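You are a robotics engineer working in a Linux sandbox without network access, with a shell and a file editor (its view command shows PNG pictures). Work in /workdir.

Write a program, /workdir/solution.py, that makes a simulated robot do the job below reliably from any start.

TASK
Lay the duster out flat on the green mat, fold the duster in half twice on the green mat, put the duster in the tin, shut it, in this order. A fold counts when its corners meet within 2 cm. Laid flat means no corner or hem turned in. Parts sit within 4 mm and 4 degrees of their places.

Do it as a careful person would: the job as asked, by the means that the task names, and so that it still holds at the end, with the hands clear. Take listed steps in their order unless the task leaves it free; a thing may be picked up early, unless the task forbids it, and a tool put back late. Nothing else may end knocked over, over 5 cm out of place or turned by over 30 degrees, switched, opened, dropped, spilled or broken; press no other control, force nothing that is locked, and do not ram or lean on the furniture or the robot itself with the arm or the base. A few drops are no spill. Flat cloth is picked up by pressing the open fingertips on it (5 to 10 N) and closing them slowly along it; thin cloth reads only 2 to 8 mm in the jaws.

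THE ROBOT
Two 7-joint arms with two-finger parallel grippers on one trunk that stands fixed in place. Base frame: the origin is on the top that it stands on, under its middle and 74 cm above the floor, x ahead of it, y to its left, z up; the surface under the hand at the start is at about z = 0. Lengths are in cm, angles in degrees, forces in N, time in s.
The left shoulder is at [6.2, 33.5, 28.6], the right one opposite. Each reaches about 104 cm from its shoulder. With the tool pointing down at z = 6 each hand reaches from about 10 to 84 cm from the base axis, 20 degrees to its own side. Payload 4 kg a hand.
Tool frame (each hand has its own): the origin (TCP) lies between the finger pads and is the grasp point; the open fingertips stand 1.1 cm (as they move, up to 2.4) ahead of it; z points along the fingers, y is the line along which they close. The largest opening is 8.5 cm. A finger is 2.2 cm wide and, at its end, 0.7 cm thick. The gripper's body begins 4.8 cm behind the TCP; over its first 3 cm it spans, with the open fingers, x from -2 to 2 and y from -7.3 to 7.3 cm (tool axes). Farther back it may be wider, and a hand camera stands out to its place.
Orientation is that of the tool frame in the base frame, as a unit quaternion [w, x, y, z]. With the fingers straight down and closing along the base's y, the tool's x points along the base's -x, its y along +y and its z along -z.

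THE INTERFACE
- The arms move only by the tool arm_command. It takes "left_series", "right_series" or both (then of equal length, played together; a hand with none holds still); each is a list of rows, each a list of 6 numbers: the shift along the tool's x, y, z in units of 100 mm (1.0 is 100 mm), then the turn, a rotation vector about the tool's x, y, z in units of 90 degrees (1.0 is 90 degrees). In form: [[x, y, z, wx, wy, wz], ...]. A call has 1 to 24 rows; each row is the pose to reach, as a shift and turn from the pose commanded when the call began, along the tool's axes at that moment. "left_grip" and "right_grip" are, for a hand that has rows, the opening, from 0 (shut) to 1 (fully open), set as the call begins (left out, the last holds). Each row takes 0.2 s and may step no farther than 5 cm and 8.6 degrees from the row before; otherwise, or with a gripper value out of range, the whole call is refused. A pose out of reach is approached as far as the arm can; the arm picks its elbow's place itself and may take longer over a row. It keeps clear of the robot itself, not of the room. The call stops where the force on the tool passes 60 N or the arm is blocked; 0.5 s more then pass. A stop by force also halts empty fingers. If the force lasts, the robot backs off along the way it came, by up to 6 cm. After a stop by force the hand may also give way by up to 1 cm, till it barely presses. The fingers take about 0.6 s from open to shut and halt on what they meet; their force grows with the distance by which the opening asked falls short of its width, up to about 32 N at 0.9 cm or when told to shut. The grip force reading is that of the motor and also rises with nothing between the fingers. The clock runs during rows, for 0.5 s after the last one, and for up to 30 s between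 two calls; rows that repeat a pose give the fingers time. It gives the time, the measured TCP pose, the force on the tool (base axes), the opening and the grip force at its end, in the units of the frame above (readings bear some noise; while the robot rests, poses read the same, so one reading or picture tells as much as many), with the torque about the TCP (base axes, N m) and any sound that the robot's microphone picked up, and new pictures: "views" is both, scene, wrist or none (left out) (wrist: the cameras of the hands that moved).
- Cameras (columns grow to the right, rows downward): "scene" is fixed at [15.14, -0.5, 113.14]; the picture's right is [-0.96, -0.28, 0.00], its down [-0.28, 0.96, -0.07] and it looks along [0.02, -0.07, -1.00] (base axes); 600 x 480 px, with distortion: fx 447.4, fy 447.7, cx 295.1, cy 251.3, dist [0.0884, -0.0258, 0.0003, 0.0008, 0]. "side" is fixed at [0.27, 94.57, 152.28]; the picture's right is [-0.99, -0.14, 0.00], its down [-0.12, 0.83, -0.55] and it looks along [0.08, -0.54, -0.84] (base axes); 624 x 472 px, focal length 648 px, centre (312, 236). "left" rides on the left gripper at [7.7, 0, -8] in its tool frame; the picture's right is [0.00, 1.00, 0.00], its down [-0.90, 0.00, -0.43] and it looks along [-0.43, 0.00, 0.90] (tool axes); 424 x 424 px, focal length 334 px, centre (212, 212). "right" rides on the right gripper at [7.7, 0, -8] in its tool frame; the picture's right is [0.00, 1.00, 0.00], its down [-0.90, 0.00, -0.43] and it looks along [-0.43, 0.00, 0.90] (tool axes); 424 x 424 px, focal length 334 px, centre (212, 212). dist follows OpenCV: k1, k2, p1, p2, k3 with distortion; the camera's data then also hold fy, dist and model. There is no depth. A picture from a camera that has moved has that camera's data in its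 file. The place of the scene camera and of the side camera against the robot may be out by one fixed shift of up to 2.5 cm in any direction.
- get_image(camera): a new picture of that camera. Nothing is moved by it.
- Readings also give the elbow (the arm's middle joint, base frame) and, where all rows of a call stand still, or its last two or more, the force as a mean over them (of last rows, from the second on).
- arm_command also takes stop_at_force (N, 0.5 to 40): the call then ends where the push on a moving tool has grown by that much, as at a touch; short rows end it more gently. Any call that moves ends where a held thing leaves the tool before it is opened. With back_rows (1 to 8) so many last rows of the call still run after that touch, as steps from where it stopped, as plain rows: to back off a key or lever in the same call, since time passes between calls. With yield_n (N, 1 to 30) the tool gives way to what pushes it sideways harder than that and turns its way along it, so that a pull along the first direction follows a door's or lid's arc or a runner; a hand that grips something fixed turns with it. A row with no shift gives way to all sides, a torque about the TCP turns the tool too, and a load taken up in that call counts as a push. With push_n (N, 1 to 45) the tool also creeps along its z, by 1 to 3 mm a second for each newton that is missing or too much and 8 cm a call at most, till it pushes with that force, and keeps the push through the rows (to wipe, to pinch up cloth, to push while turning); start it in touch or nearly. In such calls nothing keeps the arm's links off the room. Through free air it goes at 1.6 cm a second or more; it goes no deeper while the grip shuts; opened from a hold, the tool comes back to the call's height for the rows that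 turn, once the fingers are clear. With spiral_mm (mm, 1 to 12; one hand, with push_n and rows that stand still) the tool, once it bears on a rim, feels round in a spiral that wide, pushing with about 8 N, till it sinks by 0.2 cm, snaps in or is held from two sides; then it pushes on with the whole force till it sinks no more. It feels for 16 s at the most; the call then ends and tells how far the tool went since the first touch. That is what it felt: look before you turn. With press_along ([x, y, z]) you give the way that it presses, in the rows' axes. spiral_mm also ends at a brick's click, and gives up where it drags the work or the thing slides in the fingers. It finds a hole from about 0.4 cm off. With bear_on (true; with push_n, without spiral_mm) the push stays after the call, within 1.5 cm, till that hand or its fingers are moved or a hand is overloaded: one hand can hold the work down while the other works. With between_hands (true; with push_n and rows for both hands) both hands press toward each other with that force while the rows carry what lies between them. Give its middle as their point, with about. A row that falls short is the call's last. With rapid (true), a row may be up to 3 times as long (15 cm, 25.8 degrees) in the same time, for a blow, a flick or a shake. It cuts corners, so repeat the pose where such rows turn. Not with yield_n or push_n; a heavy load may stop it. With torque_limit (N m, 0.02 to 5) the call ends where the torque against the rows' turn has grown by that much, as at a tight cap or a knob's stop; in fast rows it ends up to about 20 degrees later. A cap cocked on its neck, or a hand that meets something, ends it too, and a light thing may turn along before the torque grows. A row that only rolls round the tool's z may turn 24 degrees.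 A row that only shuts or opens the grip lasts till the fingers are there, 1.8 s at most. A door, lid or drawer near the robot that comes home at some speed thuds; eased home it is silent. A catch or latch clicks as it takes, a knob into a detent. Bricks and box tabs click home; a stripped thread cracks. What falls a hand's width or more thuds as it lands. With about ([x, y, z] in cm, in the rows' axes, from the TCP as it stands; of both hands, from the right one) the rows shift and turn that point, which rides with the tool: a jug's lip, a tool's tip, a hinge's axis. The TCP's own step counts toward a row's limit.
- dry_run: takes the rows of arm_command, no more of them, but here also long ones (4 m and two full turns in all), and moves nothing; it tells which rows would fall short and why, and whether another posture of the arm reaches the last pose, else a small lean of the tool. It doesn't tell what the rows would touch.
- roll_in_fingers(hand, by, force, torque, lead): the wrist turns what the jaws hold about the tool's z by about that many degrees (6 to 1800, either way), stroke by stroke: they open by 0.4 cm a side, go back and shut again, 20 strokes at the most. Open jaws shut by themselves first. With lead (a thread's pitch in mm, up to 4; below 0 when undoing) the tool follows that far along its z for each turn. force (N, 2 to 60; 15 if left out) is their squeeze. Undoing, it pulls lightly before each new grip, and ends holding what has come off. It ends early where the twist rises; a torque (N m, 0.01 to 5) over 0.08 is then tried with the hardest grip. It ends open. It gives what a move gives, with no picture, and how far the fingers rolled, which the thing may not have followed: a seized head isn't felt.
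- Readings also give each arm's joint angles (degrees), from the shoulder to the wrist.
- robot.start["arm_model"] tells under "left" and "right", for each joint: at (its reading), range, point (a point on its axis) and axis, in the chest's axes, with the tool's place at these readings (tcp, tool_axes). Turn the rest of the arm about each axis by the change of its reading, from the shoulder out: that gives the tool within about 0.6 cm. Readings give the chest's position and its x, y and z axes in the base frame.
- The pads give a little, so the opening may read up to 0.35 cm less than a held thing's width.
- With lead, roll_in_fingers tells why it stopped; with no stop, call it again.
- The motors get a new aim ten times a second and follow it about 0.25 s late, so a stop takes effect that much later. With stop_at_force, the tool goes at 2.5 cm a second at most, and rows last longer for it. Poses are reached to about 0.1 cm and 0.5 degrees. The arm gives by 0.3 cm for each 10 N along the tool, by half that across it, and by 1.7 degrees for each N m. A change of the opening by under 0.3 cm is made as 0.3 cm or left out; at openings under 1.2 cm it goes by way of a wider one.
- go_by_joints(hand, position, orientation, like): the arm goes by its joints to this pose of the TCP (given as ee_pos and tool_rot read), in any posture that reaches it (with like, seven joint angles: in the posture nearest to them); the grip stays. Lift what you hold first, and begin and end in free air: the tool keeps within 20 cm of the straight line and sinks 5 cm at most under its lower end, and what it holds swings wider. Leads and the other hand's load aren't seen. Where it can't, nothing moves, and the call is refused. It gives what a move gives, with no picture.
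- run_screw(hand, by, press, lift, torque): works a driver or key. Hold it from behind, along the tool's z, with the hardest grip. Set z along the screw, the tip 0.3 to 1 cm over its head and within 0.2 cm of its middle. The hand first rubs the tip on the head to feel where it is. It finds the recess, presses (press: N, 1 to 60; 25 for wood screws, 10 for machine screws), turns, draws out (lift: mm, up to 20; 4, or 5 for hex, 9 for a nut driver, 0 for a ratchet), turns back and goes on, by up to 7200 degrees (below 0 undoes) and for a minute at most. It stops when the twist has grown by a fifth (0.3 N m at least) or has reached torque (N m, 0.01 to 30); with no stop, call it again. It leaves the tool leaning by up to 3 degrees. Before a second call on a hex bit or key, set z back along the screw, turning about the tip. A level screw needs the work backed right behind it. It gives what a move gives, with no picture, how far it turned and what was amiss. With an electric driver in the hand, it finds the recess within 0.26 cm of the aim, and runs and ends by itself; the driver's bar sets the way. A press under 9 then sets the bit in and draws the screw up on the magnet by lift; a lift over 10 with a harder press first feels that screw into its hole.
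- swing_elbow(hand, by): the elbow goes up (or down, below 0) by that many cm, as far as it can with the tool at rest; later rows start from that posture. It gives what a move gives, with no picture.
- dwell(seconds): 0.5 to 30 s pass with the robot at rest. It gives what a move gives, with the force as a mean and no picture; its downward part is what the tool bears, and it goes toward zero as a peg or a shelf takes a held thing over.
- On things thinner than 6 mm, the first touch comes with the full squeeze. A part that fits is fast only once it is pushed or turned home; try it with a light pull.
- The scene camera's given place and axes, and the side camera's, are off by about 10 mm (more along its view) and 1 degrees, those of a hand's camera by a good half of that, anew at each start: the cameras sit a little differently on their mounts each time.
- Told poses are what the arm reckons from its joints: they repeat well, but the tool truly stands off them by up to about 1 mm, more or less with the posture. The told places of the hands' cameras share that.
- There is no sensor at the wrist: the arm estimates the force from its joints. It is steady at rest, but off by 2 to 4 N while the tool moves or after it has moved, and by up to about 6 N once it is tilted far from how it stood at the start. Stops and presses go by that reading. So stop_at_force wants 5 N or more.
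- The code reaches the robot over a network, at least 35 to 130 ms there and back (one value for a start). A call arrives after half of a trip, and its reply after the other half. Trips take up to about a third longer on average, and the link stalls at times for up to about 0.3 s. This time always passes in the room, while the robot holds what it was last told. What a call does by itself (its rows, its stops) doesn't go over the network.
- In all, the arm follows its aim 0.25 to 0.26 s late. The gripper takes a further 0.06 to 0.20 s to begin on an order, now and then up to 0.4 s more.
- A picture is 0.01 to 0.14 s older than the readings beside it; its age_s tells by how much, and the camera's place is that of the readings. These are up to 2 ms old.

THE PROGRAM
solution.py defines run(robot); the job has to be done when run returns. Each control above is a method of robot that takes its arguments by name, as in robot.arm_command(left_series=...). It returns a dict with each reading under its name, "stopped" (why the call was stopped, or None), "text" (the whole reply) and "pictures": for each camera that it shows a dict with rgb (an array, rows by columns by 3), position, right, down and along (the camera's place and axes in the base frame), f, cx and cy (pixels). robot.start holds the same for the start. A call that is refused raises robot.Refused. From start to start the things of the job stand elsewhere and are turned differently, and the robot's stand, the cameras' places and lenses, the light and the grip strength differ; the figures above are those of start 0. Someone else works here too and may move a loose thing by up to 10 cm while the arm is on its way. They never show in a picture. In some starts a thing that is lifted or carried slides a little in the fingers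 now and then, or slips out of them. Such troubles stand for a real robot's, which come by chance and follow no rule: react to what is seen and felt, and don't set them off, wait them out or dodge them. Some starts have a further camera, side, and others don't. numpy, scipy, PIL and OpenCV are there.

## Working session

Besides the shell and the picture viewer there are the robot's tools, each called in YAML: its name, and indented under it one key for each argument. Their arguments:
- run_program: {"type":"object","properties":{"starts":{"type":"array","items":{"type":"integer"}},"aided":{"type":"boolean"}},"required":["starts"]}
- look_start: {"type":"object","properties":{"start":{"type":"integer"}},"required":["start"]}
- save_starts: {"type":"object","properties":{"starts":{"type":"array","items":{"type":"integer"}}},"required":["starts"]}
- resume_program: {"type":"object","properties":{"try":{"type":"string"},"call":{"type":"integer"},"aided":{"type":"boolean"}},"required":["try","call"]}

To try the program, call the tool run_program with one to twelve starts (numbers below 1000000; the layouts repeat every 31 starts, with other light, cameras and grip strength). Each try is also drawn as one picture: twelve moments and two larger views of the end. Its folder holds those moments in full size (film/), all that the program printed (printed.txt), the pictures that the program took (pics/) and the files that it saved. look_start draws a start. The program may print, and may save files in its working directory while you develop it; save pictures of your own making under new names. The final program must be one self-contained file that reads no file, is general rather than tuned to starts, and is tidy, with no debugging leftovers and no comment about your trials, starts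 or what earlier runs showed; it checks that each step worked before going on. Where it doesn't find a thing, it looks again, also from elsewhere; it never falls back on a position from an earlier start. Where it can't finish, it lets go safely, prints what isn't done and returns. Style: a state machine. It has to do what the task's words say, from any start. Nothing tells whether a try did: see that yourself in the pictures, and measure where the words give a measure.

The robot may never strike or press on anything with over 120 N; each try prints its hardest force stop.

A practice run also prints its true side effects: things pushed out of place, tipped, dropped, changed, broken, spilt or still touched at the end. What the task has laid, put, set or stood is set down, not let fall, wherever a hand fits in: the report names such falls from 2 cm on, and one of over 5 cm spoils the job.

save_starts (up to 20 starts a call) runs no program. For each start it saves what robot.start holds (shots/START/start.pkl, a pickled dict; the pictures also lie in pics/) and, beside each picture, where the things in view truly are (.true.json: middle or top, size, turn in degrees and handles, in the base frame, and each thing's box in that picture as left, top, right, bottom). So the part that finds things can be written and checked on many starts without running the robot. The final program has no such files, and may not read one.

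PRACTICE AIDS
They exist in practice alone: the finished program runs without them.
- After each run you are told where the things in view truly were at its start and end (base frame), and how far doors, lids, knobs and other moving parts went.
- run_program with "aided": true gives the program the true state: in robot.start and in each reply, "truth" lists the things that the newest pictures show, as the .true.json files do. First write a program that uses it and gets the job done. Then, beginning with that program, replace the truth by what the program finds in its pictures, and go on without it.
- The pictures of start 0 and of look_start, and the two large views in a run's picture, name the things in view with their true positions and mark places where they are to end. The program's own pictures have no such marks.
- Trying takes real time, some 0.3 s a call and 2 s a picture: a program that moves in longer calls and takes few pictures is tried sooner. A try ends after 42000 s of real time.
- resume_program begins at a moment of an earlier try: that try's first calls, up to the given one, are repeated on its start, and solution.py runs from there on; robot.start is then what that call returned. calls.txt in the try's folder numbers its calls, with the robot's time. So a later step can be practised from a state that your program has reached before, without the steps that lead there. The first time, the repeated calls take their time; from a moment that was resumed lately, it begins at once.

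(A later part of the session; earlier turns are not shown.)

```bash
cd /workdir; ls runs | grep 053; cut -c1-200 runs/053_start1108/log.txt | tail -90
```

```text
052_start1053
053_start1087
053_start1088
053_start1092
053_start1093
053_start1097
053_start1098
053_start1102
053_start1103
053_start1107
053_start1108
053_start1113
053_start1114
  margin 0.6 at 0 of 1 {'right': [5.0, -1.0, 1.0, -27.0, 48.0, -4.0]}
190 arm_ t=408.6 real=1429 {'right_grip': 0.30235294117647055}  
    r [7.19, -1.55, 2.95] F [-4.1, 2.5, 1.1] w 2.57 0.1 q [47, 52, -4, 119, -47, 51, -34] e [29, -9, 54]
>> retreat [. right]
  margin 1.3 at 0 of 8 {'right': [13.0, -8.0, 11.0, -27.0, 48.0, -4.0]}
191 arm_ t=409.8 real=1435 {'stop_at_force': 15}  ["right hand out of reach, approached as far as the arm can: row 1 (row 1: the arm would meet the robot's body; short by 1.5 cm and 0.0 degrees)"]
    r [7.19, -1.54, 2.95] F [-4.2, 2.3, 1.3] w 2.57 0.2 q [47, 52, -4, 119, -47, 51, -34] e [29, -9, 54]
>> trail_out [.]
>> set_down [.]
STATE spread after call 191 t 409.8
192 arm_ t=411.2 real=1444 {}  
    l [20.04, 62.04, 33.22] F [1.1, 0.4, 0.2] w 2.38 0.1 q [-53, 2, 12, 100, -1, 78, 5] e [6, 34, 71]
PRINT spread: there is no room for the arms
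>> clear_empty_hands [.]
193 arm_ t=419.1 real=1487 {'left_grip': 0.29411764705882354}  
    l [20.05, 62.01, 33.25] F [1.0, 0.0, 0.1] w 2.38 0.1 q [-53, 2, 12, 100, 0, 78, 5] e [6, 34, 71]
>> retreat [. left]
  margin 10.1 at 6 of 7 {'left': [20.0, 52.0, 35.0, 60.0, -0.0, -0.0]}
194 arm_ t=424.6 real=1513 {'stop_at_force': 15}  
    l [20.02, 51.97, 37.28] F [2.6, 1.0, 1.4] w 2.38 0.0 q [-51, -11, 2, 104, 0, 87, -7] e [1, 27, 70]
  margin 0.6 at 0 of 1 {'right': [5.0, -1.0, 1.0, -27.0, 48.0, -4.0]}
195 arm_ t=425.5 real=1517 {'right_grip': 0.30235294117647055}  
    r [7.19, -1.55, 2.95] F [-3.8, 2.3, 1.2] w 2.57 0.0 q [47, 52, -4, 119, -47, 51, -34] e [29, -9, 54]
>> retreat [. right]
  margin 1.3 at 0 of 8 {'right': [13.0, -8.0, 11.0, -27.0, 48.0, -4.0]}
196 arm_ t=426.7 real=1523 {'stop_at_force': 15}  ["right hand out of reach, approached as far as the arm can: row 1 (row 1: the arm would meet the robot's body; short by 1.5 cm and 0.0 degrees)"]
    r [7.19, -1.55, 2.95] F [-3.7, 2.5, 1.0] w 2.57 0.1 q [47, 52, -4, 119, -47, 51, -34] e [29, -9, 54]
>> trail_out [.]
>> set_down [.]
STATE spread after call 196 t 426.7
197 arm_ t=428.3 real=1530 {}  
    l [20.08, 62.01, 33.3] F [1.8, -0.9, 0.5] w 2.38 0.0 q [-54, 2, 10, 100, 0, 78, 5] e [6, 34, 71]
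PRINT spread: there is no room for the arms
>> clear_empty_hands [.]
198 arm_ t=435.4 real=1569 {'left_grip': 0.29411764705882354}  
    l [20.09, 61.97, 33.32] F [1.8, -0.9, 0.4] w 2.38 0.1 q [-54, 2, 10, 100, 0, 78, 4] e [6, 34, 71]
>> retreat [. left]
  margin 10.0 at 6 of 7 {'left': [20.0, 52.0, 35.0, 60.0, 0.0, -0.0]}
199 arm_ t=440.9 real=1594 {'stop_at_force': 15}  
    l [20.0, 51.97, 37.32] F [-0.2, 0.5, -1.0] w 2.38 0.0 q [-49, -11, 4, 104, 1, 87, -8] e [0, 27, 70]
  margin 0.6 at 0 of 1 {'right': [5.0, -1.0, 1.0, -27.0, 48.0, -4.0]}
200 arm_ t=441.7 real=1598 {'right_grip': 0.30235294117647055}  
    r [7.19, -1.54, 2.95] F [-3.9, 2.8, 1.2] w 2.57 0.2 q [47, 52, -4, 119, -47, 51, -34] e [29, -9, 54]
>> retreat [. right]
  margin 1.3 at 0 of 8 {'right': [13.0, -8.0, 11.0, -27.0, 48.0, -4.0]}
201 arm_ t=442.9 real=1603 {'stop_at_force': 15}  ["right hand out of reach, approached as far as the arm can: row 1 (row 1: the arm would meet the robot's body; short by 1.5 cm and 0.0 degrees)"]
    r [7.19, -1.54, 2.95] F [-3.7, 2.6, 1.4] w 2.57 0.0 q [47, 52, -4, 119, -47, 51, -34] e [29, -9, 54]
>> trail_out [.]
>> set_down [.]
STATE spread after call 201 t 442.9
202 arm_ t=444.5 real=1610 {}  
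    l [20.03, 62.05, 33.28] F [2.0, 0.1, -0.3] w 2.38 0.1 q [-53, 2, 12, 100, -1, 78, 5] e [6, 35, 71]
PRINT spread: there is no room for the arms
>> clear_empty_hands [.]
203 arm_ t=451.9 real=1647 {'left_grip': 0.29411764705882354}  
    l [20.05, 62.01, 33.3] F [2.1, 0.1, -0.3] w 2.38 0.0 q [-53, 2, 12, 100, -1, 78, 5] e [6, 34, 71]
>> retreat [. left]
  margin 10.0 at 6 of 7 {'left': [20.0, 52.0, 35.0, 60.0, -0.0, 0.0]}
204 arm_ t=457.4 real=1670 {'stop_at_force': 15}  
    l [20.11, 51.97, 37.32] F [2.8, -0.1, -0.1] w 2.38 0.0 q [-51, -11, 2, 104, 0, 87, -7] e [1, 27, 70]
  margin 0.7 at 0 of 1 {'right': [5.0, -1.0, 1.0, -27.0, 48.0, -4.0]}
205 arm_ t=458.2 real=1673 {'right_grip': 0.30235294117647055}  
    r [7.2, -1.54, 2.95] F [-3.9, 2.3, 1.2] w 2.57 0.0 q [47, 52, -4, 119, -47, 51, -34] e [29, -9, 54]
>> retreat [. right]
  margin 1.3 at 0 of 8 {'right': [13.0, -8.0, 11.0, -27.0, 48.0, -4.0]}
206 arm_ t=459.4 real=1679 {'stop_at_force': 15}  ["right hand out of reach, approached as far as the arm can: row 1 (row 1: the arm would meet the robot's body; short by 1.5 cm and 0.0 degrees)"]
    r [7.2, -1.54, 2.95] F [-3.8, 2.7, 1.1] w 2.57 0.1 q [47, 52, -4, 119, -47, 51, -34] e [29, -9, 54]
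>> trail_out [.]
>> set_down [.]
STATE spread after call 206 t 459.4
207 arm_ t=461.6 real=1689 {}  
    l [19.96, 61.9, 33.35] F [2.1, -0.6, -2.1] w 2.38 0.0 q [-54, 2, 11, 100, 0, 78, 5] e [6, 34, 71]
PRINT spread: there is no room for the arms
>> clear_empty_hands [.]
208 arm_ t=469.4 real=1730 {'left_grip': 0.29411764705882354}  
    l [19.96, 61.91, 33.35] F [2.0, -0.7, -2.1] w 2.38 0.0 q [-54, 2, 11, 100, 0, 78, 5] e [6, 34, 71]
>> retreat [. left]
  margin 10.0 at 6 of 7 {'left': [20.0, 52.0, 35.0, 60.0, -0.0, 0.0]}
209 arm_ t=475.7 real=1759 {'stop_at_force': 15}  
    l [20.08, 51.99, 37.31] F [0.9, 1.4, 0.1] w 2.38 0.1 q [-49, -11, 4, 104, 0, 87, -7] e [0, 27, 70]
  margin 0.6 at 0 of 1 {'right': [5.0, -1.0, 1.0, -27.0, 48.0, -4.0]}
210 arm_ t=476.5 real=1763 {'right_grip': 0.30235294117647055}  
    r [7.2, -1.54, 2.95] F [-3.7, 2.7, 1.2] w 2.57 0.1 q [47, 52, -4, 119, -47, 51, -34] e [29, -9, 54]
>> retreat [. right]
  margin 1.3 at 0 of 8 {'right': [13.0, -8.0, 11.0, -27.0, 48.0, -4.0]}
211 arm_ t=477.7 real=1769 {'stop_at_force': 15}  ["right hand out of reach, approached as far as the arm can: row 1 (row 1: the arm would meet the robot's body; short by 1.5 cm and 0.0 degrees)"]
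    r [7.2, -1.54, 2.95] F [-3.7, 2.5, 1.2] w 2.57 0.1 q [47, 52, -4, 119, -47, 51, -34] e [29, -9, 54]
>> trail_out [.]
>> set_down [.]
PRINT Not done: laying the duster flat on the mat, folding it twice, putting it in the tin, shutting the tin
```

```bash
cd /workdir; grep -n "STATE\|PRINT\|>> " runs/053_start1108/log.txt | sed -n 1,200p | cut -c1-160 | grep -n "rub_out" | tail -3; awk '/rub_out/{n++} n>=1' runs/053_start1108/log.txt | cut -c1-260 | head -110
```

```text
24:449:>> rub_out [. Tip([9.1, -2.3] 418 q0.96) [7.4, -2.7] False]
31:568:>> rub_out [. Tip([6.4, -1.4] 419 q0.00) [5.0, -2.2] True]
>> rub_out [. Tip([9.1, -2.3] 418 q0.96) [7.4, -2.7] False]
>> tug [. Tip([9.1, -2.3] 418 q0.96) [1.8, 2.8]]
  margin 1.2 at 7 of 8 {'right': [11.0, 0.0, 12.0, 25.0, 18.0, 8.0]}
129 arm_ t=268.7 real=919 {'right_grip': 0.07058823529411765}  
    r [11.44, 0.6, 13.83] F [-3.0, 1.6, -0.6] w 0.59 0.2 q [61, 28, -10, 109, -11, 58, -39] e [16, -16, 66]
130 arm_ t=269.5 real=921 {'views': 'wrist'}  
    r [11.43, 0.61, 13.82] F [-2.7, 2.8, -0.9] w 0.59 0.2 q [61, 28, -10, 109, -11, 58, -39] e [16, -16, 66]
    T [[34.4, 3.5, 0.1], [9.0, -2.4, 0.2], [1.7, 24.2, 0.6], [28.7, 28.6, 1.8]] top 1.9 open 0.93 
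    B tin [39.8, -19.5, 2.5] 90.0 0
    B tin lid [42.3, -41.8, 1.8] 168.0 0
== hover [. right [10.7, 0.3, 0.7, 24.6, 18.2, 8.3] 0.60] -> Outline(a0.120 open0.52 [Tip([8.9, -2.4] 59 q0.97)])
== differs [] -> False
131 arm_ t=271.1 real=923 {'right_grip': 0.07058823529411765}  
    r [11.42, 0.6, 3.82] F [-1.4, 1.1, 0.9] w 0.59 0.1 q [62, 40, -10, 114, -11, 42, -36] e [19, -10, 61]
  margin 0.4 at 5 of 6 {'right': [11.0, 0.0, -1.0, 25.0, 18.0, 8.0]}
132 arm_ t=272.6 real=928 {'stop_at_force': 5} stopped in row 4 (right hand): the force on the tool changed by as much as was asked; the commanded pose now l 
    r [11.44, 0.61, 2.9] F [-0.2, 3.2, 0.8] w 0.59 0.1 q [61, 42, -10, 114, -12, 40, -35] e [20, -9, 60]
  margin 0.9 at 0 of 2 {'right': [11.0, 0.0, 1.0, 25.0, 18.0, 8.0]}
133 arm_ t=273.6 real=933 {'push_n': 5.9}  
    r [11.42, 0.63, 2.86] F [-0.9, 2.1, 4.6] M [-0.22, -0.05, 0.12] w 0.59 0.7 q [61, 42, -10, 114, -12, 40, -35] e [20, -9, 60]
134 arm_ t=275.0 real=940 {'push_n': 5.9}  
    r [12.98, 3.21, 2.85] F [-4.5, -4.0, 6.7] M [-0.06, -0.1, 0.1] w 0.63 1.6 q [61, 44, -9, 108, -11, 45, -36] e [20, -8, 59]
135 arm_ t=276.2 real=944 {}  
    r [13.12, 3.28, 12.64] F [-0.8, 2.9, -1.2] w 0.59 0.1 q [61, 32, -9, 104, -10, 59, -38] e [17, -14, 64]
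  margin 3.4 at 0 of 9 {'right': [15.0, 13.0, 36.0, 30.0, -17.0, -10.0]}
136 arm_ t=278.9 real=948 {'right_grip': 1.0}  
    r [14.81, 12.54, 37.82] F [-1.2, -2.2, -1.8] w 8.51 0.1 q [84, 12, -8, 83, 20, 76, -65] e [8, -24, 70]
137 arm_ t=279.7 real=950 {'views': 'wrist'}  
    r [14.84, 12.52, 37.75] F [-1.0, -2.1, -2.1] w 8.51 0.0 q [84, 12, -8, 83, 20, 76, -65] e [8, -24, 70]
    T [[34.4, 3.5, 0.1], [11.2, -0.2, 0.3], [1.7, 24.2, 0.6], [28.7, 28.6, 1.8]] top 2.6 open 0.89 
    B tin [39.8, -19.5, 2.5] 90.0 0
    B tin lid [42.3, -41.8, 1.8] 168.0 0
== find_duster [.] -> Outline(a0.874 open1.00 [Tip([14.9, 0.2] 88 q0.00) Tip([34.3, 3.8] 150 q0.73) Tip([28.8, 28.9] -127 q0.99) Tip([1.6, 24.2] -33 q1.00) Tip([6.7, 6.6] 41 q0.01) Tip([11.3, -0.2] 69 q0.98)])
>> tug [. Tip([10.9, 0.6] 418 q0.00) [-3.6, -3.6]]
  margin 2.6 at 7 of 8 {'right': [12.0, 2.0, 12.0, -8.0, 20.0, -3.0]}
138 arm_ t=282.1 real=954 {'right_grip': 0.07058823529411765}  
    r [12.32, 1.46, 13.89] F [-2.6, -0.2, -0.4] w 0.63 0.0 q [60, 24, -4, 117, -23, 49, -55] e [15, -19, 67]
139 arm_ t=283.0 real=956 {'views': 'wrist'}  
    r [12.32, 1.44, 13.88] F [-2.8, 0.0, -1.3] w 0.63 0.1 q [60, 24, -4, 117, -23, 49, -55] e [15, -19, 67]
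    T [[34.4, 3.5, 0.1], [11.2, -0.2, 0.3], [1.7, 24.2, 0.6], [28.7, 28.6, 1.8]] top 2.6 open 0.89 
    B tin [39.8, -19.5, 2.5] 90.0 0
    B tin lid [42.3, -41.8, 1.8] 168.0 0
== hover [. right [11.5, 1.6, 0.7, -8.4, 19.8, -2.9] 0.60] -> Outline(a0.140 open0.43 [Tip([11.1, -0.2] 69 q0.99)])
== differs [] -> False
140 arm_ t=284.6 real=958 {'right_grip': 0.07058823529411765}  
    r [12.28, 1.46, 3.82] F [-1.3, 1.6, -0.2] w 0.63 0.1 q [57, 38, -8, 121, -28, 31, -46] e [20, -12, 62]
141 arm_ t=286.1 real=964 {'stop_at_force': 5} stopped in row 4 (right hand): the force on the tool changed by as much as was asked; the commanded pose now l 
    r [12.33, 1.57, 3.0] F [-0.9, 0.2, 0.7] w 0.63 0.0 q [57, 39, -8, 121, -29, 30, -46] e [21, -11, 61]
142 arm_ t=287.1 real=969 {'push_n': 4.8}  
    r [12.32, 1.57, 2.96] F [-0.8, -0.1, 4.9] M [0.15, -0.1, 0.26] w 0.63 0.0 q [57, 39, -8, 121, -29, 30, -46] e [21, -11, 61]
  margin 1.9 at 0 of 9 {'right': [8.0, -2.0, 1.0, -8.0, 44.0, -3.0]}
143 arm_ t=289.6 real=984 {'push_n': 4.8}  
    r [9.62, -2.04, 2.75] F [0.6, 4.6, 4.0] M [0.03, -0.12, 0.42] w 0.69 0.6 q [37, 52, -17, 118, -32, 44, -30] e [32, -14, 55]
  margin 0.2 at 2 of 3 {'right': [8.0, -2.0, 11.0, -8.0, 52.0, -11.0]}
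144 arm_ t=291.1 real=989 {}  
    r [9.79, -2.38, 12.45] F [-0.4, 4.1, -1.3] w 0.63 0.0 q [27, 43, -22, 119, -35, 57, -26] e [32, -21, 59]
STATE spread after call 144 t 291.1
  margin 0.5 at 0 of 13 {'right': [13.0, 13.0, 36.0, -15.0, -19.0, 5.0]}
145 arm_ t=294.5 real=995 {'right_grip': 1.0}  
    r [11.88, 13.66, 37.85] F [-1.8, 1.2, -1.3] w 8.51 0.0 q [88, 26, -12, 63, 24, 99, -112] e [7, -15, 66]
146 arm_ t=295.4 real=996 {'views': 'wrist'}  
    r [11.92, 13.63, 37.79] F [-1.7, 0.8, -1.3] w 8.51 0.1 q [88, 26, -12, 64, 24, 99, -112] e [7, -15, 66]
    T [[34.2, 3.3, 0.2], [7.4, -3.3, 0.1], [1.7, 23.9, 0.5], [28.7, 28.6, 1.8]] top 1.8 open 0.98 
    B tin [39.8, -19.5, 2.5] 90.0 0
    B tin lid [42.3, -41.8, 1.8] 168.0 0
== find_duster [.] -> Outline(a0.950 open0.99 [Tip([34.2, 3.5] 151 q0.77) Tip([28.8, 29.0] -126 q0.98) Tip([1.6, 23.9] -33 q1.00) Tip([7.7, -3.1] 59 q0.89)])
== flaws [[Tip([28.8, 29.0] 237 q0.99) Tip([1.6, 23.9] 327 q1.01) Tip([7.7, -3.1] 417 q0.90) Tip([34.2, 3.5] 507 q0.78)]] -> [0.71 0.46]
>> place [. R([18.02, 13.23] 12.5 [27.8, 27.8] t0.0) [Tip([28.8, 29.0] 237 q0.99) Tip([1.6, 23.9] 327 q1.01) Tip([7.7, -3.1] 417 q0.90) Tip([34.2, 3.5] 507 q0.78)]]
== resting_place [R([18.02, 13.23] 12.5 [27.8, 27.8] t0.0) R([15.08, 16.98] 0.1 [36.5, 37.6] t0.2)] -> R([15.59, 15.96] 18.9 [27.8, 27.8] t0.0)
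>> tug [. Tip([1.6, 23.9] 327 q1.01) [-3.7, 0.7] 6.43]
  margin 0.4 at 7 of 8 {'right': [5.0, 22.0, 12.0, -33.0, 12.0, -8.0]}
147 arm_ t=298.7 real=1001 {'right_grip': 0.07058823529411765}  
    r [5.45, 21.48, 13.83] F [-1.8, 1.7, -2.0] w 0.63 0.1 q [73, 38, -18, 88, -2, 48, -118] e [14, -8, 62]
  margin 0.3 at 0 of 1 {'right': [5.0, 22.0, 12.0, -33.0, 12.0, -7.0]}
148 arm_ t=299.5 real=1002 {'views': 'wrist'}  
    r [5.44, 21.46, 13.81] F [-1.8, 2.0, -1.9] w 0.63 0.1 q [73, 38, -18, 88, -2, 48, -118] e [14, -8, 62]
    T [[34.2, 3.3, 0.2], [7.4, -3.3, 0.1], [1.7, 23.9, 0.5], [28.7, 28.6, 1.8]] top 1.8 open 0.98 
    B tin [39.8, -19.5, 2.5] 90.0 0
    B tin lid [42.3, -41.8, 1.8] 168.0 0
== hover [. right [5.0, 21.7, 0.6, -32.5, 11.8, -7.5] 0.60] -> Outline(a0.141 open0.55 [Tip([1.6, 24.0] -33 q1.00)])
== differs [] -> False
  margin 0.4 at 0 of 5 {'right': [5.0, 22.0, 2.0, -33.0, 12.0, -8.0]}
149 arm_ t=301.2 real=1004 {'right_grip': 0.07058823529411765}  
    r [5.49, 21.33, 3.75] F [-3.1, 0.3, -2.1] w 0.63 0.1 q [73, 48, -18, 93, 1, 34, -117] e [16, -4, 57]
150 arm_ t=302.6 real=1009 {'stop_at_force': 5} stopped in row 4 (right hand): the force on the tool changed by as much as was asked; the commanded pose now l 
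    r [5.48, 21.48, 2.93] F [0.7, 0.5, -0.1] w 0.63 0.1 q [73, 49, -17, 93, 1, 33, -117] e [16, -3, 57]
151 arm_ t=303.6 real=1015 {'push_n': 4.0}  
    r [5.49, 21.49, 2.92] F [0.4, -1.0, 4.6] M [0.04, 0.08, 0.06] w 0.59 0.0 q [73, 49, -17, 93, 1, 33, -117] e [16, -3, 57]
152 arm_ t=305.5 real=1023 {'push_n': 4.0}  
    r [2.23, 21.93, 2.9] F [0.5, -1.8, 3.5] M [0.09, -0.21, 0.07] w 0.63 0.1 q [74, 46, -19, 109, -7, 5, -124] e [15, -4, 58]
153 arm_ t=306.9 real=1028 {}  
    r [2.1, 21.6, 12.58] F [-0.8, 0.5, -2.4] w 0.63 0.2 q [68, 34, -25, 114, -9, 5, -123] e [15, -12, 64]
STATE spread after call 153 t 306.9
  margin 2.9 at 0 of 11 {'right': [12.0, 15.0, 36.0, -15.0, -19.0, 5.0]}
154 arm_ t=309.8 real=1032 {'right_grip': 1.0}  
    r [11.1, 14.64, 37.89] F [-0.1, 1.2, -1.5] w 8.51 0.0 q [92, 27, -7, 61, 22, 99, -111] e [6, -14, 66]
155 arm_ t=310.6 real=1033 {'views': 'wrist'}  
    r [11.08, 14.66, 37.85] F [0.1, 1.4, -1.0] w 8.51 0.0 q [92, 27, -7, 61, 22, 99, -111] e [6, -14, 66]
    T [[31.7, 4.5, 0.3], [6.3, -1.9, 0.3], [-1.4, 24.7, 0.6], [25.6, 29.8, 1.8]] top 1.8 open 0.95 
    B tin [39.8, -19.5, 2.5] 90.0 0
    B tin lid [42.3, -41.8, 1.8] 168.0 0
  margin 7.0 at 0 of 16 {'right': [15.0, 10.0, 36.0, 90.0, -0.0, -20.0]}
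156 arm_ t=314.6 real=1038 {'right_grip': 1.0}  
    r [15.5, 9.35, 37.88] F [-2.2, 0.7, -0.6] w 8.51 0.1 q [53, 3, -21, 94, -4, 64, 17] e [8, -32, 71]
157 arm_ t=315.5 real=1040 {'views': 'wrist'}  
    r [15.5, 9.35, 37.88] F [-2.7, 1.1, -0.6] w 8.51 0.1 q [53, 4, -21, 94, -4, 64, 17] e [8, -32, 71]
    T [[31.7, 4.5, 0.3], [6.3, -1.9, 0.3], [-1.4, 24.7, 0.6], [25.6, 29.8, 1.8]] top 1.8 open 0.95 
    B tin [39.8, -19.5, 2.5] 90.0 0
    B tin lid [42.3, -41.8, 1.8] 168.0 0
  margin 4.4 at 13 of 14 {'right': [20.0, 14.0, 36.0, 180.0, 20.0, -0.0]}
```

```bash
cd /workdir; cat dev/core.py
```

```text
from collections import namedtuple
from contextlib import suppress
from itertools import product

import cv2
import numpy as np
from scipy.ndimage import gaussian_filter1d, maximum_filter1d
from scipy.optimize import least_squares, minimize
from scipy.spatial.transform import Rotation as Rot

# ---------------------------------------------------------------- geometry

HANDS = ("left", "right")
OTHER = {"left": "right", "right": "left"}
SHOULDER = {"left": np.array([6.0, 33.0, 28.6]), "right": np.array([6.0, -33.0, 28.6])}
UPPER_ARM, FOREARM, WRIST_TO_TCP = 42.1, 31.5, 31.0
JOINT_SIGNS = np.array([-1, 1, 1, 1, 1, 1, 1])
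TCP_TO_TIP = 2.3
FULL_OPENING, FINGER, FINGER_LINK = 8.5, 0.7, 5.7
SAFE_GAP = 2.5
UP = np.array([0, 0, 1.0, 0, 0, 0])

# Balls that enclose the hand: x, y, z in the tool frame, and radius.
HAND_BALLS = np.array([
    [0, 1.8, 0.6, 1.3], [0, -1.8, 0.6, 1.3], [0, 2.4, -2.2, 1.7], [0, -2.4, -2.2, 1.7],
    [0, 4.6, -6.3, 2.5], [0, -4.6, -6.3, 2.5], [0, 0, -6.3, 2.8], [0, 0, -11, 4.4], [-4.2, 0, -10.5, 2.6],
    [7.9, 0, -9.3, 2.2], [4.8, 2.6, -15, 2.7], [4.8, -2.6, -15, 2.7],
    [0, 0, -17.5, 4.3], [0, 0, -24, 4.3], [0, 0, -31, 5.5]])

# The robot's fixed parts as rods: one end, other end, radius.
FIXED_RODS = [((6, 33, 0), (6, 33, 16), 4.8), ((6, -33, 0), (6, -33, 16), 4.8),
              ((6, 33, 16), (6, 33, 29), 6.2), ((6, -33, 16), (6, -33, 29), 6.2),
              ((0, 0, -1), (0, 0, 0), 5.6), ((0, 0, 0), (0, 0, 9), 3.2), ((6.6, -2.2, 12), (6.6, 2.2, 12), 1.5),
              ((6.6, 2.2, 12), (-10, 2.2, 12), 1.5), ((6.6, -2.2, 12), (-10, -2.2, 12), 1.5),
              ((0, 0, 12), (-16, 0, 74), 2.8)]


def unit(deg):
    return np.array([np.cos(np.radians(deg)), np.sin(np.radians(deg))])


def heading(v):
    return np.degrees(np.arctan2(v[1], v[0]))


def nearest(angle, to, period=360):
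    return to + (angle - to + period / 2) % period - period / 2


def dist(a, b):
    return float(np.linalg.norm(np.asarray(a, float) - b))


def pose(xy, z, yaw, lean=0.0, toward=0.0):
    """Fingertip place, heading of the hand's camera side, and lean of the hand's body."""
    return np.r_[xy[0], xy[1], z, yaw, lean * unit(toward)]


def turned(p, xy, turn):
    """Pose p, taken level to another place and turned about the upright."""
    return pose(xy, p[2], p[3] + turn, np.hypot(*p[4:]), heading(p[4:]) + turn)


def lean_matrix(p):
    return Rot.from_rotvec(np.c_[-p[:, 5], p[:, 4], np.zeros(len(p))], degrees=True).as_matrix()


def frames(poses):
    """TCP places and tool rotations of poses."""
    p = np.atleast_2d(poses)
    turn = Rot.from_euler("z", p[:, 3:4], degrees=True).as_matrix() * [1, -1, -1]
    rot = lean_matrix(p) @ turn
    return p[:, :3] - TCP_TO_TIP * rot[:, :, 2], rot


def posture(hand, poses):
    """Elbow-up joint angles (degrees, signs of the left arm), elbows and wrists of poses."""
    tcp, rot = frames(poses)
    wrist = tcp - WRIST_TO_TCP * rot[:, :, 2]
    v = wrist - SHOULDER[hand]
    span = np.linalg.norm(v, axis=1)
    swing = np.arctan2(v[:, 1], v[:, 0])
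    bend = np.arccos(np.clip((span**2 - UPPER_ARM**2 - FOREARM**2) / (2 * UPPER_ARM * FOREARM), -1, 1))
    lift = np.arccos(v[:, 2] / span) - np.arctan2(FOREARM * np.sin(bend), UPPER_ARM + FOREARM * np.cos(bend))
    upper = Rot.from_euler("ZY", np.c_[swing, lift]).as_matrix()[:, :, 2]
    m = Rot.from_euler("ZY", np.c_[swing, lift + bend]).as_matrix().transpose(0, 2, 1) @ (rot * [-1, -1, 1])
    angles = np.c_[-swing, lift, 0 * lift, bend, np.arctan2(m[:, 1, 2], m[:, 0, 2]),
                   np.arccos(np.clip(m[:, 2, 2], -1, 1)), np.arctan2(m[:, 2, 1], -m[:, 2, 0])]
    angles = np.degrees(angles)
    angles[:, 6] = nearest(angles[:, 6], -angles[:, 0] - np.atleast_2d(poses)[:, 3])
    return angles, SHOULDER[hand] + UPPER_ARM * upper, wrist


def foresee(hand, angles, poses):
    """Joint angles and elbows along poses, each reached with the least motion of the joints, as the arm does it."""
    q, course = np.radians(angles) * JOINT_SIGNS, []
    for wrist, goal in zip(posture(hand, poses)[2], frames(poses)[1] * [-1, -1, 1]):
        for _ in range(2):
            rot, axes = np.eye(3), []
            for k, angle in enumerate(q):
                axes.append(rot[:, 2 - k % 2])
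                rot = Rot.from_rotvec(angle * axes[-1]).as_matrix() @ rot
            elbow, fore = SHOULDER[hand] + UPPER_ARM * axes[2], FOREARM * axes[4]
            levers = [elbow + fore - SHOULDER[hand]] * 3 + [fore] + [0 * fore] * 3
            error = np.r_[wrist - elbow - fore, Rot.from_matrix(goal @ rot.T).as_rotvec()]
            q = q + np.linalg.pinv(np.c_[np.cross(axes, levers), axes].T) @ error
        course.append(np.r_[np.degrees(q) * JOINT_SIGNS, elbow])
    return np.hsplit(np.array(course), [7])


def unwound(hand, poses):
    """Poses with their yaw counted so that the last joint is within half a turn of its middle."""
    p = np.array(poses, float)
    p[..., 3] += 360 * np.round(posture(hand, p)[0][:, 6] / 360).reshape(p.shape[:-1])
    return p


def roll_excess(hand, xy, yaw):
    """By how much an upright hand's yaw has to change for its last joint to stay well within range."""
    roll = posture(hand, pose(xy, 10, yaw))[0][0, 6]
    return roll - np.clip(roll, -155, 155)


def joint_margin(hand, poses):
    """Degrees left to the nearest joint limit or awkward posture."""
    q = posture(hand, poses)[0]
    return np.min([141 - q[:, 3], q[:, 3] - 15, q[:, 5] - 8, 114 - q[:, 5],
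                   170 - abs(q[:, 6]), 110 - abs(q[:, 4])], axis=0)


def balls_round(hand, tcp, rot, elbow):
    """Centres (pose, ball, xyz) and radii of balls round the hand, forearm and upper arm."""
    wrist = tcp - WRIST_TO_TCP * rot[:, :, 2]
    parts = [tcp[:, None] + np.einsum("nij,bj->nbi", rot, HAND_BALLS[:, :3]),
             np.stack([wrist + (elbow - wrist) * t for t in (0.25, 0.5, 0.75, 1)], 1),
             np.stack([elbow + (SHOULDER[hand] - elbow) * t for t in (0.2, 0.4, 0.6)], 1)]
    return np.concatenate(parts, 1), np.r_[HAND_BALLS[:, 3], 4.5, 4.5, 5.5, 6.5, 6.0, 5.5, 5.5]


def arm_balls(hand, poses, elbow=None):
    return balls_round(hand, *frames(poses), posture(hand, poses)[1] if elbow is None else np.atleast_2d(elbow))


def swept_balls(hand, stops):
    """Balls round the arm while its joints turn evenly from one set of angles to the next."""
    q = np.linspace(stops[:-1], stops[1:], 20).reshape(-1, 7) * JOINT_SIGNS
    upper = Rot.from_euler("ZYZ", q[:, :3], degrees=True)
    fore = upper * Rot.from_euler("YZ", q[:, 3:5], degrees=True)
    rot = (fore * Rot.from_euler("YZ", q[:, 5:], degrees=True)).as_matrix() * [-1, -1, 1]
    elbow = SHOULDER[hand] + upper.apply([0, 0, UPPER_ARM])
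    return balls_round(hand, elbow + fore.apply([0, 0, FOREARM]) + WRIST_TO_TCP * rot[:, :, 2], rot, elbow)


def rod_distance(points, a, b):
    a, ab = np.asarray(a, float), np.subtract(b, a)
    t = np.clip((points - a) @ ab / (ab @ ab), 0, 1)
    return np.linalg.norm(points - a - t[..., None] * ab, axis=-1)


def ball_gap(first, second):
    (a, ra), (b, rb) = first, second
    gaps = np.linalg.norm(a[:, :, None] - b[:, None], axis=-1) - ra[:, None] - rb
    return gaps.min(axis=(1, 2))


class Rect:
    """A rectangle that lies level, with the height of its top."""

    def __init__(self, centre, yaw, size, top=0.0):
        self.centre, self.yaw, self.top = np.array(centre[:2], float), float(yaw), top
        self.size = np.broadcast_to(np.asarray(size, float), 2)

    def axes(self):
        return np.array([unit(self.yaw), unit(self.yaw + 90)])

    def at(self, u, v):
        return self.centre + np.array([u, v]) @ self.axes()

    def facing(self, yaw):
        """The same rectangle, with its first axis the one nearest to yaw."""
        quarters = round((nearest(self.yaw, yaw, 90) - self.yaw) / 90)
        return Rect(self.centre, self.yaw + 90 * quarters, np.roll(self.size, quarters), self.top)

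    def corners(self):
        return np.array([self.at(*(self.size / 2 * s)) for s in ((1, 1), (-1, 1), (-1, -1), (1, -1))])

    def rim(self, count=3):
        """Points round the outline, so many to a side."""
        corners = self.corners()
        return np.vstack([np.linspace(a, b, count, endpoint=False) for a, b in zip(corners, np.roll(corners, -1, 0))])

    def outside(self, xy):
        """Signed distance of points from the outline, below zero inside."""
        d = abs((np.asarray(xy)[..., :2] - self.centre) @ self.axes().T) - self.size / 2
        return np.linalg.norm(np.maximum(d, 0), axis=-1) + np.minimum(d.max(axis=-1), 0)

    def gap(self, points):
        return np.hypot(np.maximum(self.outside(points), 0), np.maximum(points[..., 2] - self.top, 0))


def clearance(hand, poses, boxes=()):
    """Smallest gap of the arm to the table, the robot's fixed parts, its own upper arm and boxes."""
    centres, radii = arm_balls(hand, poses)
    n = len(HAND_BALLS)
    gaps = [(centres[:, 2:, 2] - radii[2:]).min(1) + 1.0,
            ball_gap((centres[:, :n - 1], radii[:n - 1]), (centres[:, -3:], radii[-3:]))]
    gaps += [(rod_distance(centres[:, :-2], a, b) - r - radii[:-2]).min(1) for a, b, r in FIXED_RODS]
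    gaps += [(box.gap(centres) - radii).min(1) for box in boxes]
    return np.min(gaps, axis=0)


def room_for(hand, poses, boxes, other=None):
    """Gap (cm) of poses to everything, the other arm's balls included; limits count as gaps."""
    gaps = [clearance(hand, poses, boxes), 1 + joint_margin(hand, poses) / 3,
            (56 - np.linalg.norm(np.atleast_2d(poses)[:, 4:], axis=1)) / 4]
    if other is not None:
        gaps.append(ball_gap(arm_balls(hand, poses), other))
    return np.min(gaps, axis=0)


SWERVES = np.array([(0, 0, 0, yaw, x, y) for yaw in range(-40, 41, 20) for x in range(-40, 41, 8)
                    for y in range(-40, 41, 8) if np.hypot(x, y) <= 42], float)
SWERVE_COST = ((SWERVES / [1, 1, 1, 40, 24, 24])**2).sum(1)
SWERVE_STEP = (SWERVES[:, None, 3:] - SWERVES[:, 3:]) / [20, 8, 8]
SWERVE_STEP = np.where(abs(SWERVE_STEP).max(-1) > 1, np.inf, 0.4 * (SWERVE_STEP**2).sum(-1))


def swerve(hand, poses, boxes, other, fixed_end):
    """Leans and turns the hand along a fingertip path as little as keeps the arm clear."""
    cost, came_from = np.where(SWERVE_COST == 0, 0, np.inf), []
    for i in range(1, len(poses)):
        beside = other and (other[0][[min(i, len(other[0]) - 1)]], other[1])
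        room = room_for(hand, poses[i] + SWERVES, boxes, beside)
        total = cost[:, None] + SWERVE_STEP
        came_from.append(total.argmin(0))
        cost = total.min(0) + SWERVE_COST + 3 * np.maximum(SAFE_GAP - room, 0)**2
    chosen = [SWERVE_COST.argmin() if fixed_end else cost.argmin()]
    for back in came_from[::-1]:
        chosen.append(back[chosen[-1]])
    offsets = SWERVES[chosen[::-1]]
    offsets[1:-1] = (offsets[:-2] + 2 * offsets[1:-1] + offsets[2:]) / 4
    return poses + offsets
```

```bash
cd /workdir; sed -n 566,680p runs/053_start1108/log.txt | cut -c1-300 | grep -v "^    B"
```

```text
== find_duster [.] -> Outline(a0.915 open0.93 [Tip([31.8, 4.8] 150 q0.90) Tip([25.6, 30.2] -125 q0.99) Tip([-1.4, 24.7] -32 q1.00)])
== flaws [[Tip([25.6, 30.2] 239 q1.00) Tip([-1.4, 24.7] 329 q1.01) Tip([6.4, -1.4] 419 q0.00) Tip([31.8, 4.8] 509 q0.91)]] -> [2.08 0.37]
>> rub_out [. Tip([6.4, -1.4] 419 q0.00) [5.0, -2.2] True]
>> tug [. Tip([6.4, -1.4] 419 q0.00) [1.6, 2.7]]
  margin 3.1 at 7 of 8 {'right': [12.0, -1.0, 12.0, 173.0, 26.0, -3.0]}
160 arm_ t=323.0 real=1052 {'right_grip': 0.07058823529411765}  
    r [12.7, -1.63, 13.93] F [-1.6, 2.1, -1.4] w 0.59 0.1 q [28, 30, -37, 118, -10, 47, 117] e [24, -24, 65]
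161 arm_ t=323.9 real=1054 {'views': 'wrist'}  
    r [12.71, -1.58, 13.96] F [-1.9, 2.3, -1.5] w 0.59 0.1 q [28, 30, -37, 118, -10, 47, 117] e [24, -24, 65]
    T [[31.7, 4.5, 0.3], [6.3, -1.9, 0.3], [-1.4, 24.7, 0.6], [25.6, 29.8, 1.8]] top 1.8 open 0.95 
== hover [. right [6.8, -0.8, 0.8, 172.9, 25.8, -3.2] 0.60] -> Outline(a0.075 open0.40 [])
== differs [] -> False
  margin -0.3 at 3 of 6 {'right': [7.0, -1.0, 2.0, 173.0, 26.0, -3.0]}
162 arm_ t=325.8 real=1056 {'right_grip': 0.07058823529411765}  
    r [7.74, -0.93, 3.8] F [-2.1, 1.8, -0.4] w 0.59 0.1 q [40, 43, -33, 126, -8, 24, 114] e [28, -15, 60]
  margin -1.7 at 5 of 6 {'right': [7.0, -1.0, -1.0, 173.0, 26.0, -3.0]}
163 arm_ t=327.2 real=1062 {'stop_at_force': 5} stopped in row 4 (right hand): the force on the tool changed by as much as was asked; the commanded pose now l 
    r [7.81, -0.88, 3.0] F [0.0, 1.3, 2.1] w 0.59 0.0 q [40, 44, -32, 126, -8, 23, 114] e [29, -15, 59]
  margin -0.4 at 0 of 2 {'right': [7.0, -1.0, 1.0, 173.0, 26.0, -3.0]}
164 arm_ t=328.2 real=1067 {'push_n': 4.6}  
    r [7.81, -0.88, 3.0] F [-0.2, 1.6, 3.2] M [-0.03, -0.06, 0.33] w 0.59 0.0 q [40, 45, -32, 126, -8, 23, 114] e [29, -15, 59]
  margin -0.9 at 1 of 7 {'right': [8.0, 2.0, 1.0, 153.0, 42.0, 5.0]}
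165 arm_ t=330.3 real=1079 {'push_n': 4.6}  
    r [9.61, 1.79, 2.54] F [-2.5, -2.2, 9.8] M [-0.13, 0.21, 0.38] w 0.82 3.8 q [39, 56, -27, 106, -14, 50, 104] e [33, -12, 52]
  margin 0.1 at 8 of 9 {'right': [8.0, 2.0, 11.0, 173.0, 50.0, 22.0]}
166 arm_ t=331.6 real=1085 {} stopped in row 3 (right hand): the held thing left the tool; the commanded pose is now the measured one 
    r [9.89, 2.12, 4.47] F [-1.1, 3.1, -2.3] w 0.59 0.1 q [37, 55, -32, 105, -10, 52, 112] e [34, -13, 53]
  margin 0.3 at 4 of 15 {'right': [21.0, 15.0, 36.0, 165.0, 19.0, -5.0]}
167 arm_ t=341.1 real=1102 {'right_grip': 1.0}  
    r [21.34, 14.54, 37.86] F [-2.5, 1.4, -2.3] w 8.51 0.0 q [44, 32, -34, 58, -3, 95, 91] e [23, -18, 64]
168 arm_ t=341.9 real=1104 {'views': 'wrist'}  
    r [21.33, 14.54, 37.87] F [-3.1, 0.2, -2.5] w 8.51 0.1 q [44, 32, -34, 58, -3, 95, 92] e [23, -18, 64]
    T [[31.7, 4.5, 0.3], [7.8, -0.9, 0.3], [-1.4, 24.7, 0.6], [25.6, 29.8, 1.8]] top 2.3 open 0.93 
== find_duster [.] -> Outline(a0.907 open0.96 [Tip([7.9, -0.9] 70 q0.98) Tip([12.8, 0.2] 100 q0.00) Tip([31.9, 4.7] 149 q0.90) Tip([25.7, 30.2] -125 q0.99) Tip([-1.3, 24.7] -31 q1.00)])
>> tug [. Tip([7.4, 0.2] 419 q0.00) [-2.6, -2.7]]
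  margin -0.3 at 29 of 30 {'right': [8.0, 1.0, 12.0, -7.0, 32.0, -4.0]}
169 arm_ t=347.6 real=1114 {'right_grip': 0.07058823529411765}  
    r [14.32, 6.85, 24.05] F [1.7, 3.0, -1.2] w 0.53 0.1 q [49, 24, -14, 97, -21, 70, 13] e [17, -21, 67]
170 arm_ t=351.2 real=1119 {'right_grip': 0.07058823529411765}  
    r [9.3, 1.09, 13.92] F [-1.6, 2.7, -3.5] w 0.53 0.1 q [57, 28, -2, 117, -35, 55, -40] e [17, -17, 66]
  margin -0.2 at 0 of 1 {'right': [8.0, 1.0, 12.0, -7.0, 32.0, -4.0]}
171 arm_ t=352.0 real=1121 {'views': 'wrist'}  
    r [9.3, 1.11, 13.92] F [-1.6, 2.5, -3.2] w 0.53 0.1 q [57, 28, -2, 117, -35, 55, -40] e [17, -17, 66]
    T [[31.7, 4.5, 0.3], [7.8, -0.9, 0.3], [-1.4, 24.7, 0.6], [25.6, 29.8, 1.8]] top 2.3 open 0.93 
== hover [. right [8.0, 1.2, 0.9, -7.1, 31.8, -3.9] 0.60] -> Outline(a0.106 open0.44 [Tip([7.6, -0.9] 70 q1.00)])
== differs [] -> False
  margin -0.5 at 0 of 5 {'right': [8.0, 1.0, 2.0, -7.0, 32.0, -4.0]}
172 arm_ t=353.7 real=1124 {'right_grip': 0.07058823529411765}  
    r [9.19, 1.11, 3.83] F [0.1, 1.5, -1.4] w 0.53 0.1 q [55, 42, -5, 120, -42, 40, -28] e [23, -10, 60]
  margin 0.5 at 5 of 6 {'right': [8.0, 1.0, -1.0, -7.0, 32.0, -4.0]}
173 arm_ t=355.1 real=1129 {'stop_at_force': 5} stopped in row 4 (right hand): the force on the tool changed by as much as was asked; the commanded pose now l 
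    r [9.17, 1.13, 2.97] F [-0.5, 2.0, 1.1] w 0.53 0.1 q [55, 43, -6, 120, -43, 39, -27] e [23, -10, 59]
  margin 0.9 at 0 of 2 {'right': [8.0, 1.0, 1.0, -7.0, 32.0, -4.0]}
174 arm_ t=356.1 real=1135 {'push_n': 4.0}  
    r [9.17, 1.13, 2.96] F [-0.4, 2.2, 2.0] M [-0.12, 0.11, 0.32] w 0.53 0.1 q [55, 43, -6, 120, -43, 39, -27] e [23, -10, 59]
  margin 0.5 at 6 of 7 {'right': [5.0, -1.0, 1.0, -27.0, 48.0, -4.0]}
175 arm_ t=358.3 real=1149 {'push_n': 4.0}  
    r [7.37, -1.42, 2.85] F [0.7, 5.1, 2.8] M [0.12, 0.02, 0.4] w 0.56 0.4 q [48, 52, -4, 119, -47, 51, -34] e [29, -9, 55]
>> retreat [. right]
  margin 1.4 at 0 of 8 {'right': [13.0, -8.0, 11.0, -27.0, 48.0, -4.0]}
176 arm_ t=359.5 real=1155 {'stop_at_force': 15}  ["right hand out of reach, approached as far as the arm can: row 1 (row 1: the arm would meet the robot's body; short by 1.4 cm and 0.0 degrees)"]
    r [7.29, -1.57, 2.89] F [-0.6, 3.9, 0.4] w 0.56 0.0 q [48, 52, -4, 119, -46, 51, -34] e [29, -9, 55]
STATE spread after call 176 t 359.5
PRINT spread: there is no room for the arms
>> clear_empty_hands [.]
177 arm_ t=365.5 real=1188 {'left_grip': 0.29411764705882354}  
    l [19.99, 61.99, 33.39] F [2.5, 0.4, -0.2] w 2.38 0.0 q [-56, 2, 8, 100, 0, 79, 5] e [6, 35, 71]
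  margin 0.7 at 0 of 1 {'right': [6.0, -1.0, 1.0, -27.0, 48.0, -4.0]}
178 arm_ t=366.7 real=1194 {'right_grip': 0.29411764705882354}  
    r [7.18, -1.55, 2.96] F [-3.8, 2.6, 1.1] w 2.57 0.0 q [47, 52, -4, 119, -47, 51, -34] e [29, -9, 54]
>> retreat [. right]
  margin 1.2 at 0 of 8 {'right': [13.0, -8.0, 11.0, -27.0, 48.0, -4.0]}
179 arm_ t=367.9 real=1199 {'stop_at_force': 15}  ["right hand out of reach, approached as far as the arm can: row 1 (row 1: the arm would meet the robot's body; short by 1.5 cm and 0.0 degrees)"]
    r [7.18, -1.55, 2.95] F [-4.1, 2.3, 1.3] w 2.57 0.1 q [47, 52, -4, 119, -47, 51, -34] e [29, -9, 54]
>> trail_out [.]
>> set_down [.]
STATE spread after call 179 t 367.9
PRINT spread: there is no room for the arms
>> clear_empty_hands [.]
180 arm_ t=375.6 real=1246 {'left_grip': 0.29411764705882354}  
    l [19.99, 61.99, 33.39] F [2.6, 0.5, -0.1] w 2.38 0.0 q [-56, 2, 8, 100, 0, 79, 5] e [6, 35, 71]
  margin 0.6 at 0 of 1 {'right': [5.0, -1.0, 1.0, -27.0, 48.0, -4.0]}
181 arm_ t=376.4 real=1250 {'right_grip': 0.30235294117647055}  
    r [7.18, -1.55, 2.95] F [-4.1, 2.4, 1.0] w 2.57 0.1 q [47, 52, -4, 119, -47, 51, -34] e [29, -9, 54]
>> retreat [. right]
  margin 1.2 at 0 of 8 {'right': [13.0, -8.0, 11.0, -27.0, 48.0, -4.0]}
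182 arm_ t=377.6 real=1256 {'stop_at_force': 15}  ["right hand out of reach, approached as far as the arm can: row 1 (row 1: the arm would meet the robot's body; short by 1.5 cm and 0.0 degrees)"]
    r [7.18, -1.55, 2.95] F [-4.0, 2.4, 1.2] w 2.57 0.0 q [47, 52, -4, 119, -47, 51, -34] e [29, -9, 54]
>> trail_out [.]
>> set_down [.]
STATE spread after call 182 t 377.6
PRINT spread: there is no room for the arms
>> clear_empty_hands [.]
183 arm_ t=385.4 real=1304 {'left_grip': 0.29411764705882354}  
    l [19.99, 61.99, 33.39] F [2.6, 0.4, -0.1] w 2.38 0.0 q [-56, 2, 8, 100, 0, 79, 5] e [6, 35, 71]
>> retreat [. left]
  margin 9.9 at 6 of 7 {'left': [20.0, 52.0, 35.0, 60.0, 0.0, 0.0]}
184 arm_ t=390.9 real=1335 {'stop_at_force': 15}  
    l [19.97, 51.99, 37.32] F [0.7, 0.5, 0.2] w 2.38 0.1 q [-51, -11, 2, 104, 0, 87, -7] e [1, 27, 70]
  margin 0.6 at 0 of 1 {'right': [5.0, -1.0, 1.0, -27.0, 48.0, -4.0]}
185 arm_ t=391.7 real=1340 {'right_grip': 0.30235294117647055}  
    r [7.19, -1.55, 2.95] F [-3.9, 2.3, 1.2] w 2.57 0.2 q [47, 52, -4, 119, -47, 51, -34] e [29, -9, 54]
>> retreat [. right]
  margin 1.3 at 0 of 8 {'right': [13.0, -8.0, 11.0, -27.0, 48.0, -4.0]}
186 arm_ t=392.9 real=1347 {'stop_at_force': 15}  ["right hand out of reach, approached as far as the arm can: row 1 (row 1: the arm would meet the robot's body; short by 1.5 cm and 0.0 degrees)"]
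    r [7.19, -1.55, 2.95] F [-3.9, 2.5, 1.1] w 2.57 0.0 q [47, 52, -4, 119, -47, 51, -34] e [29, -9, 54]
>> trail_out [.]
>> set_down [.]
STATE spread after call 186 t 392.9
```

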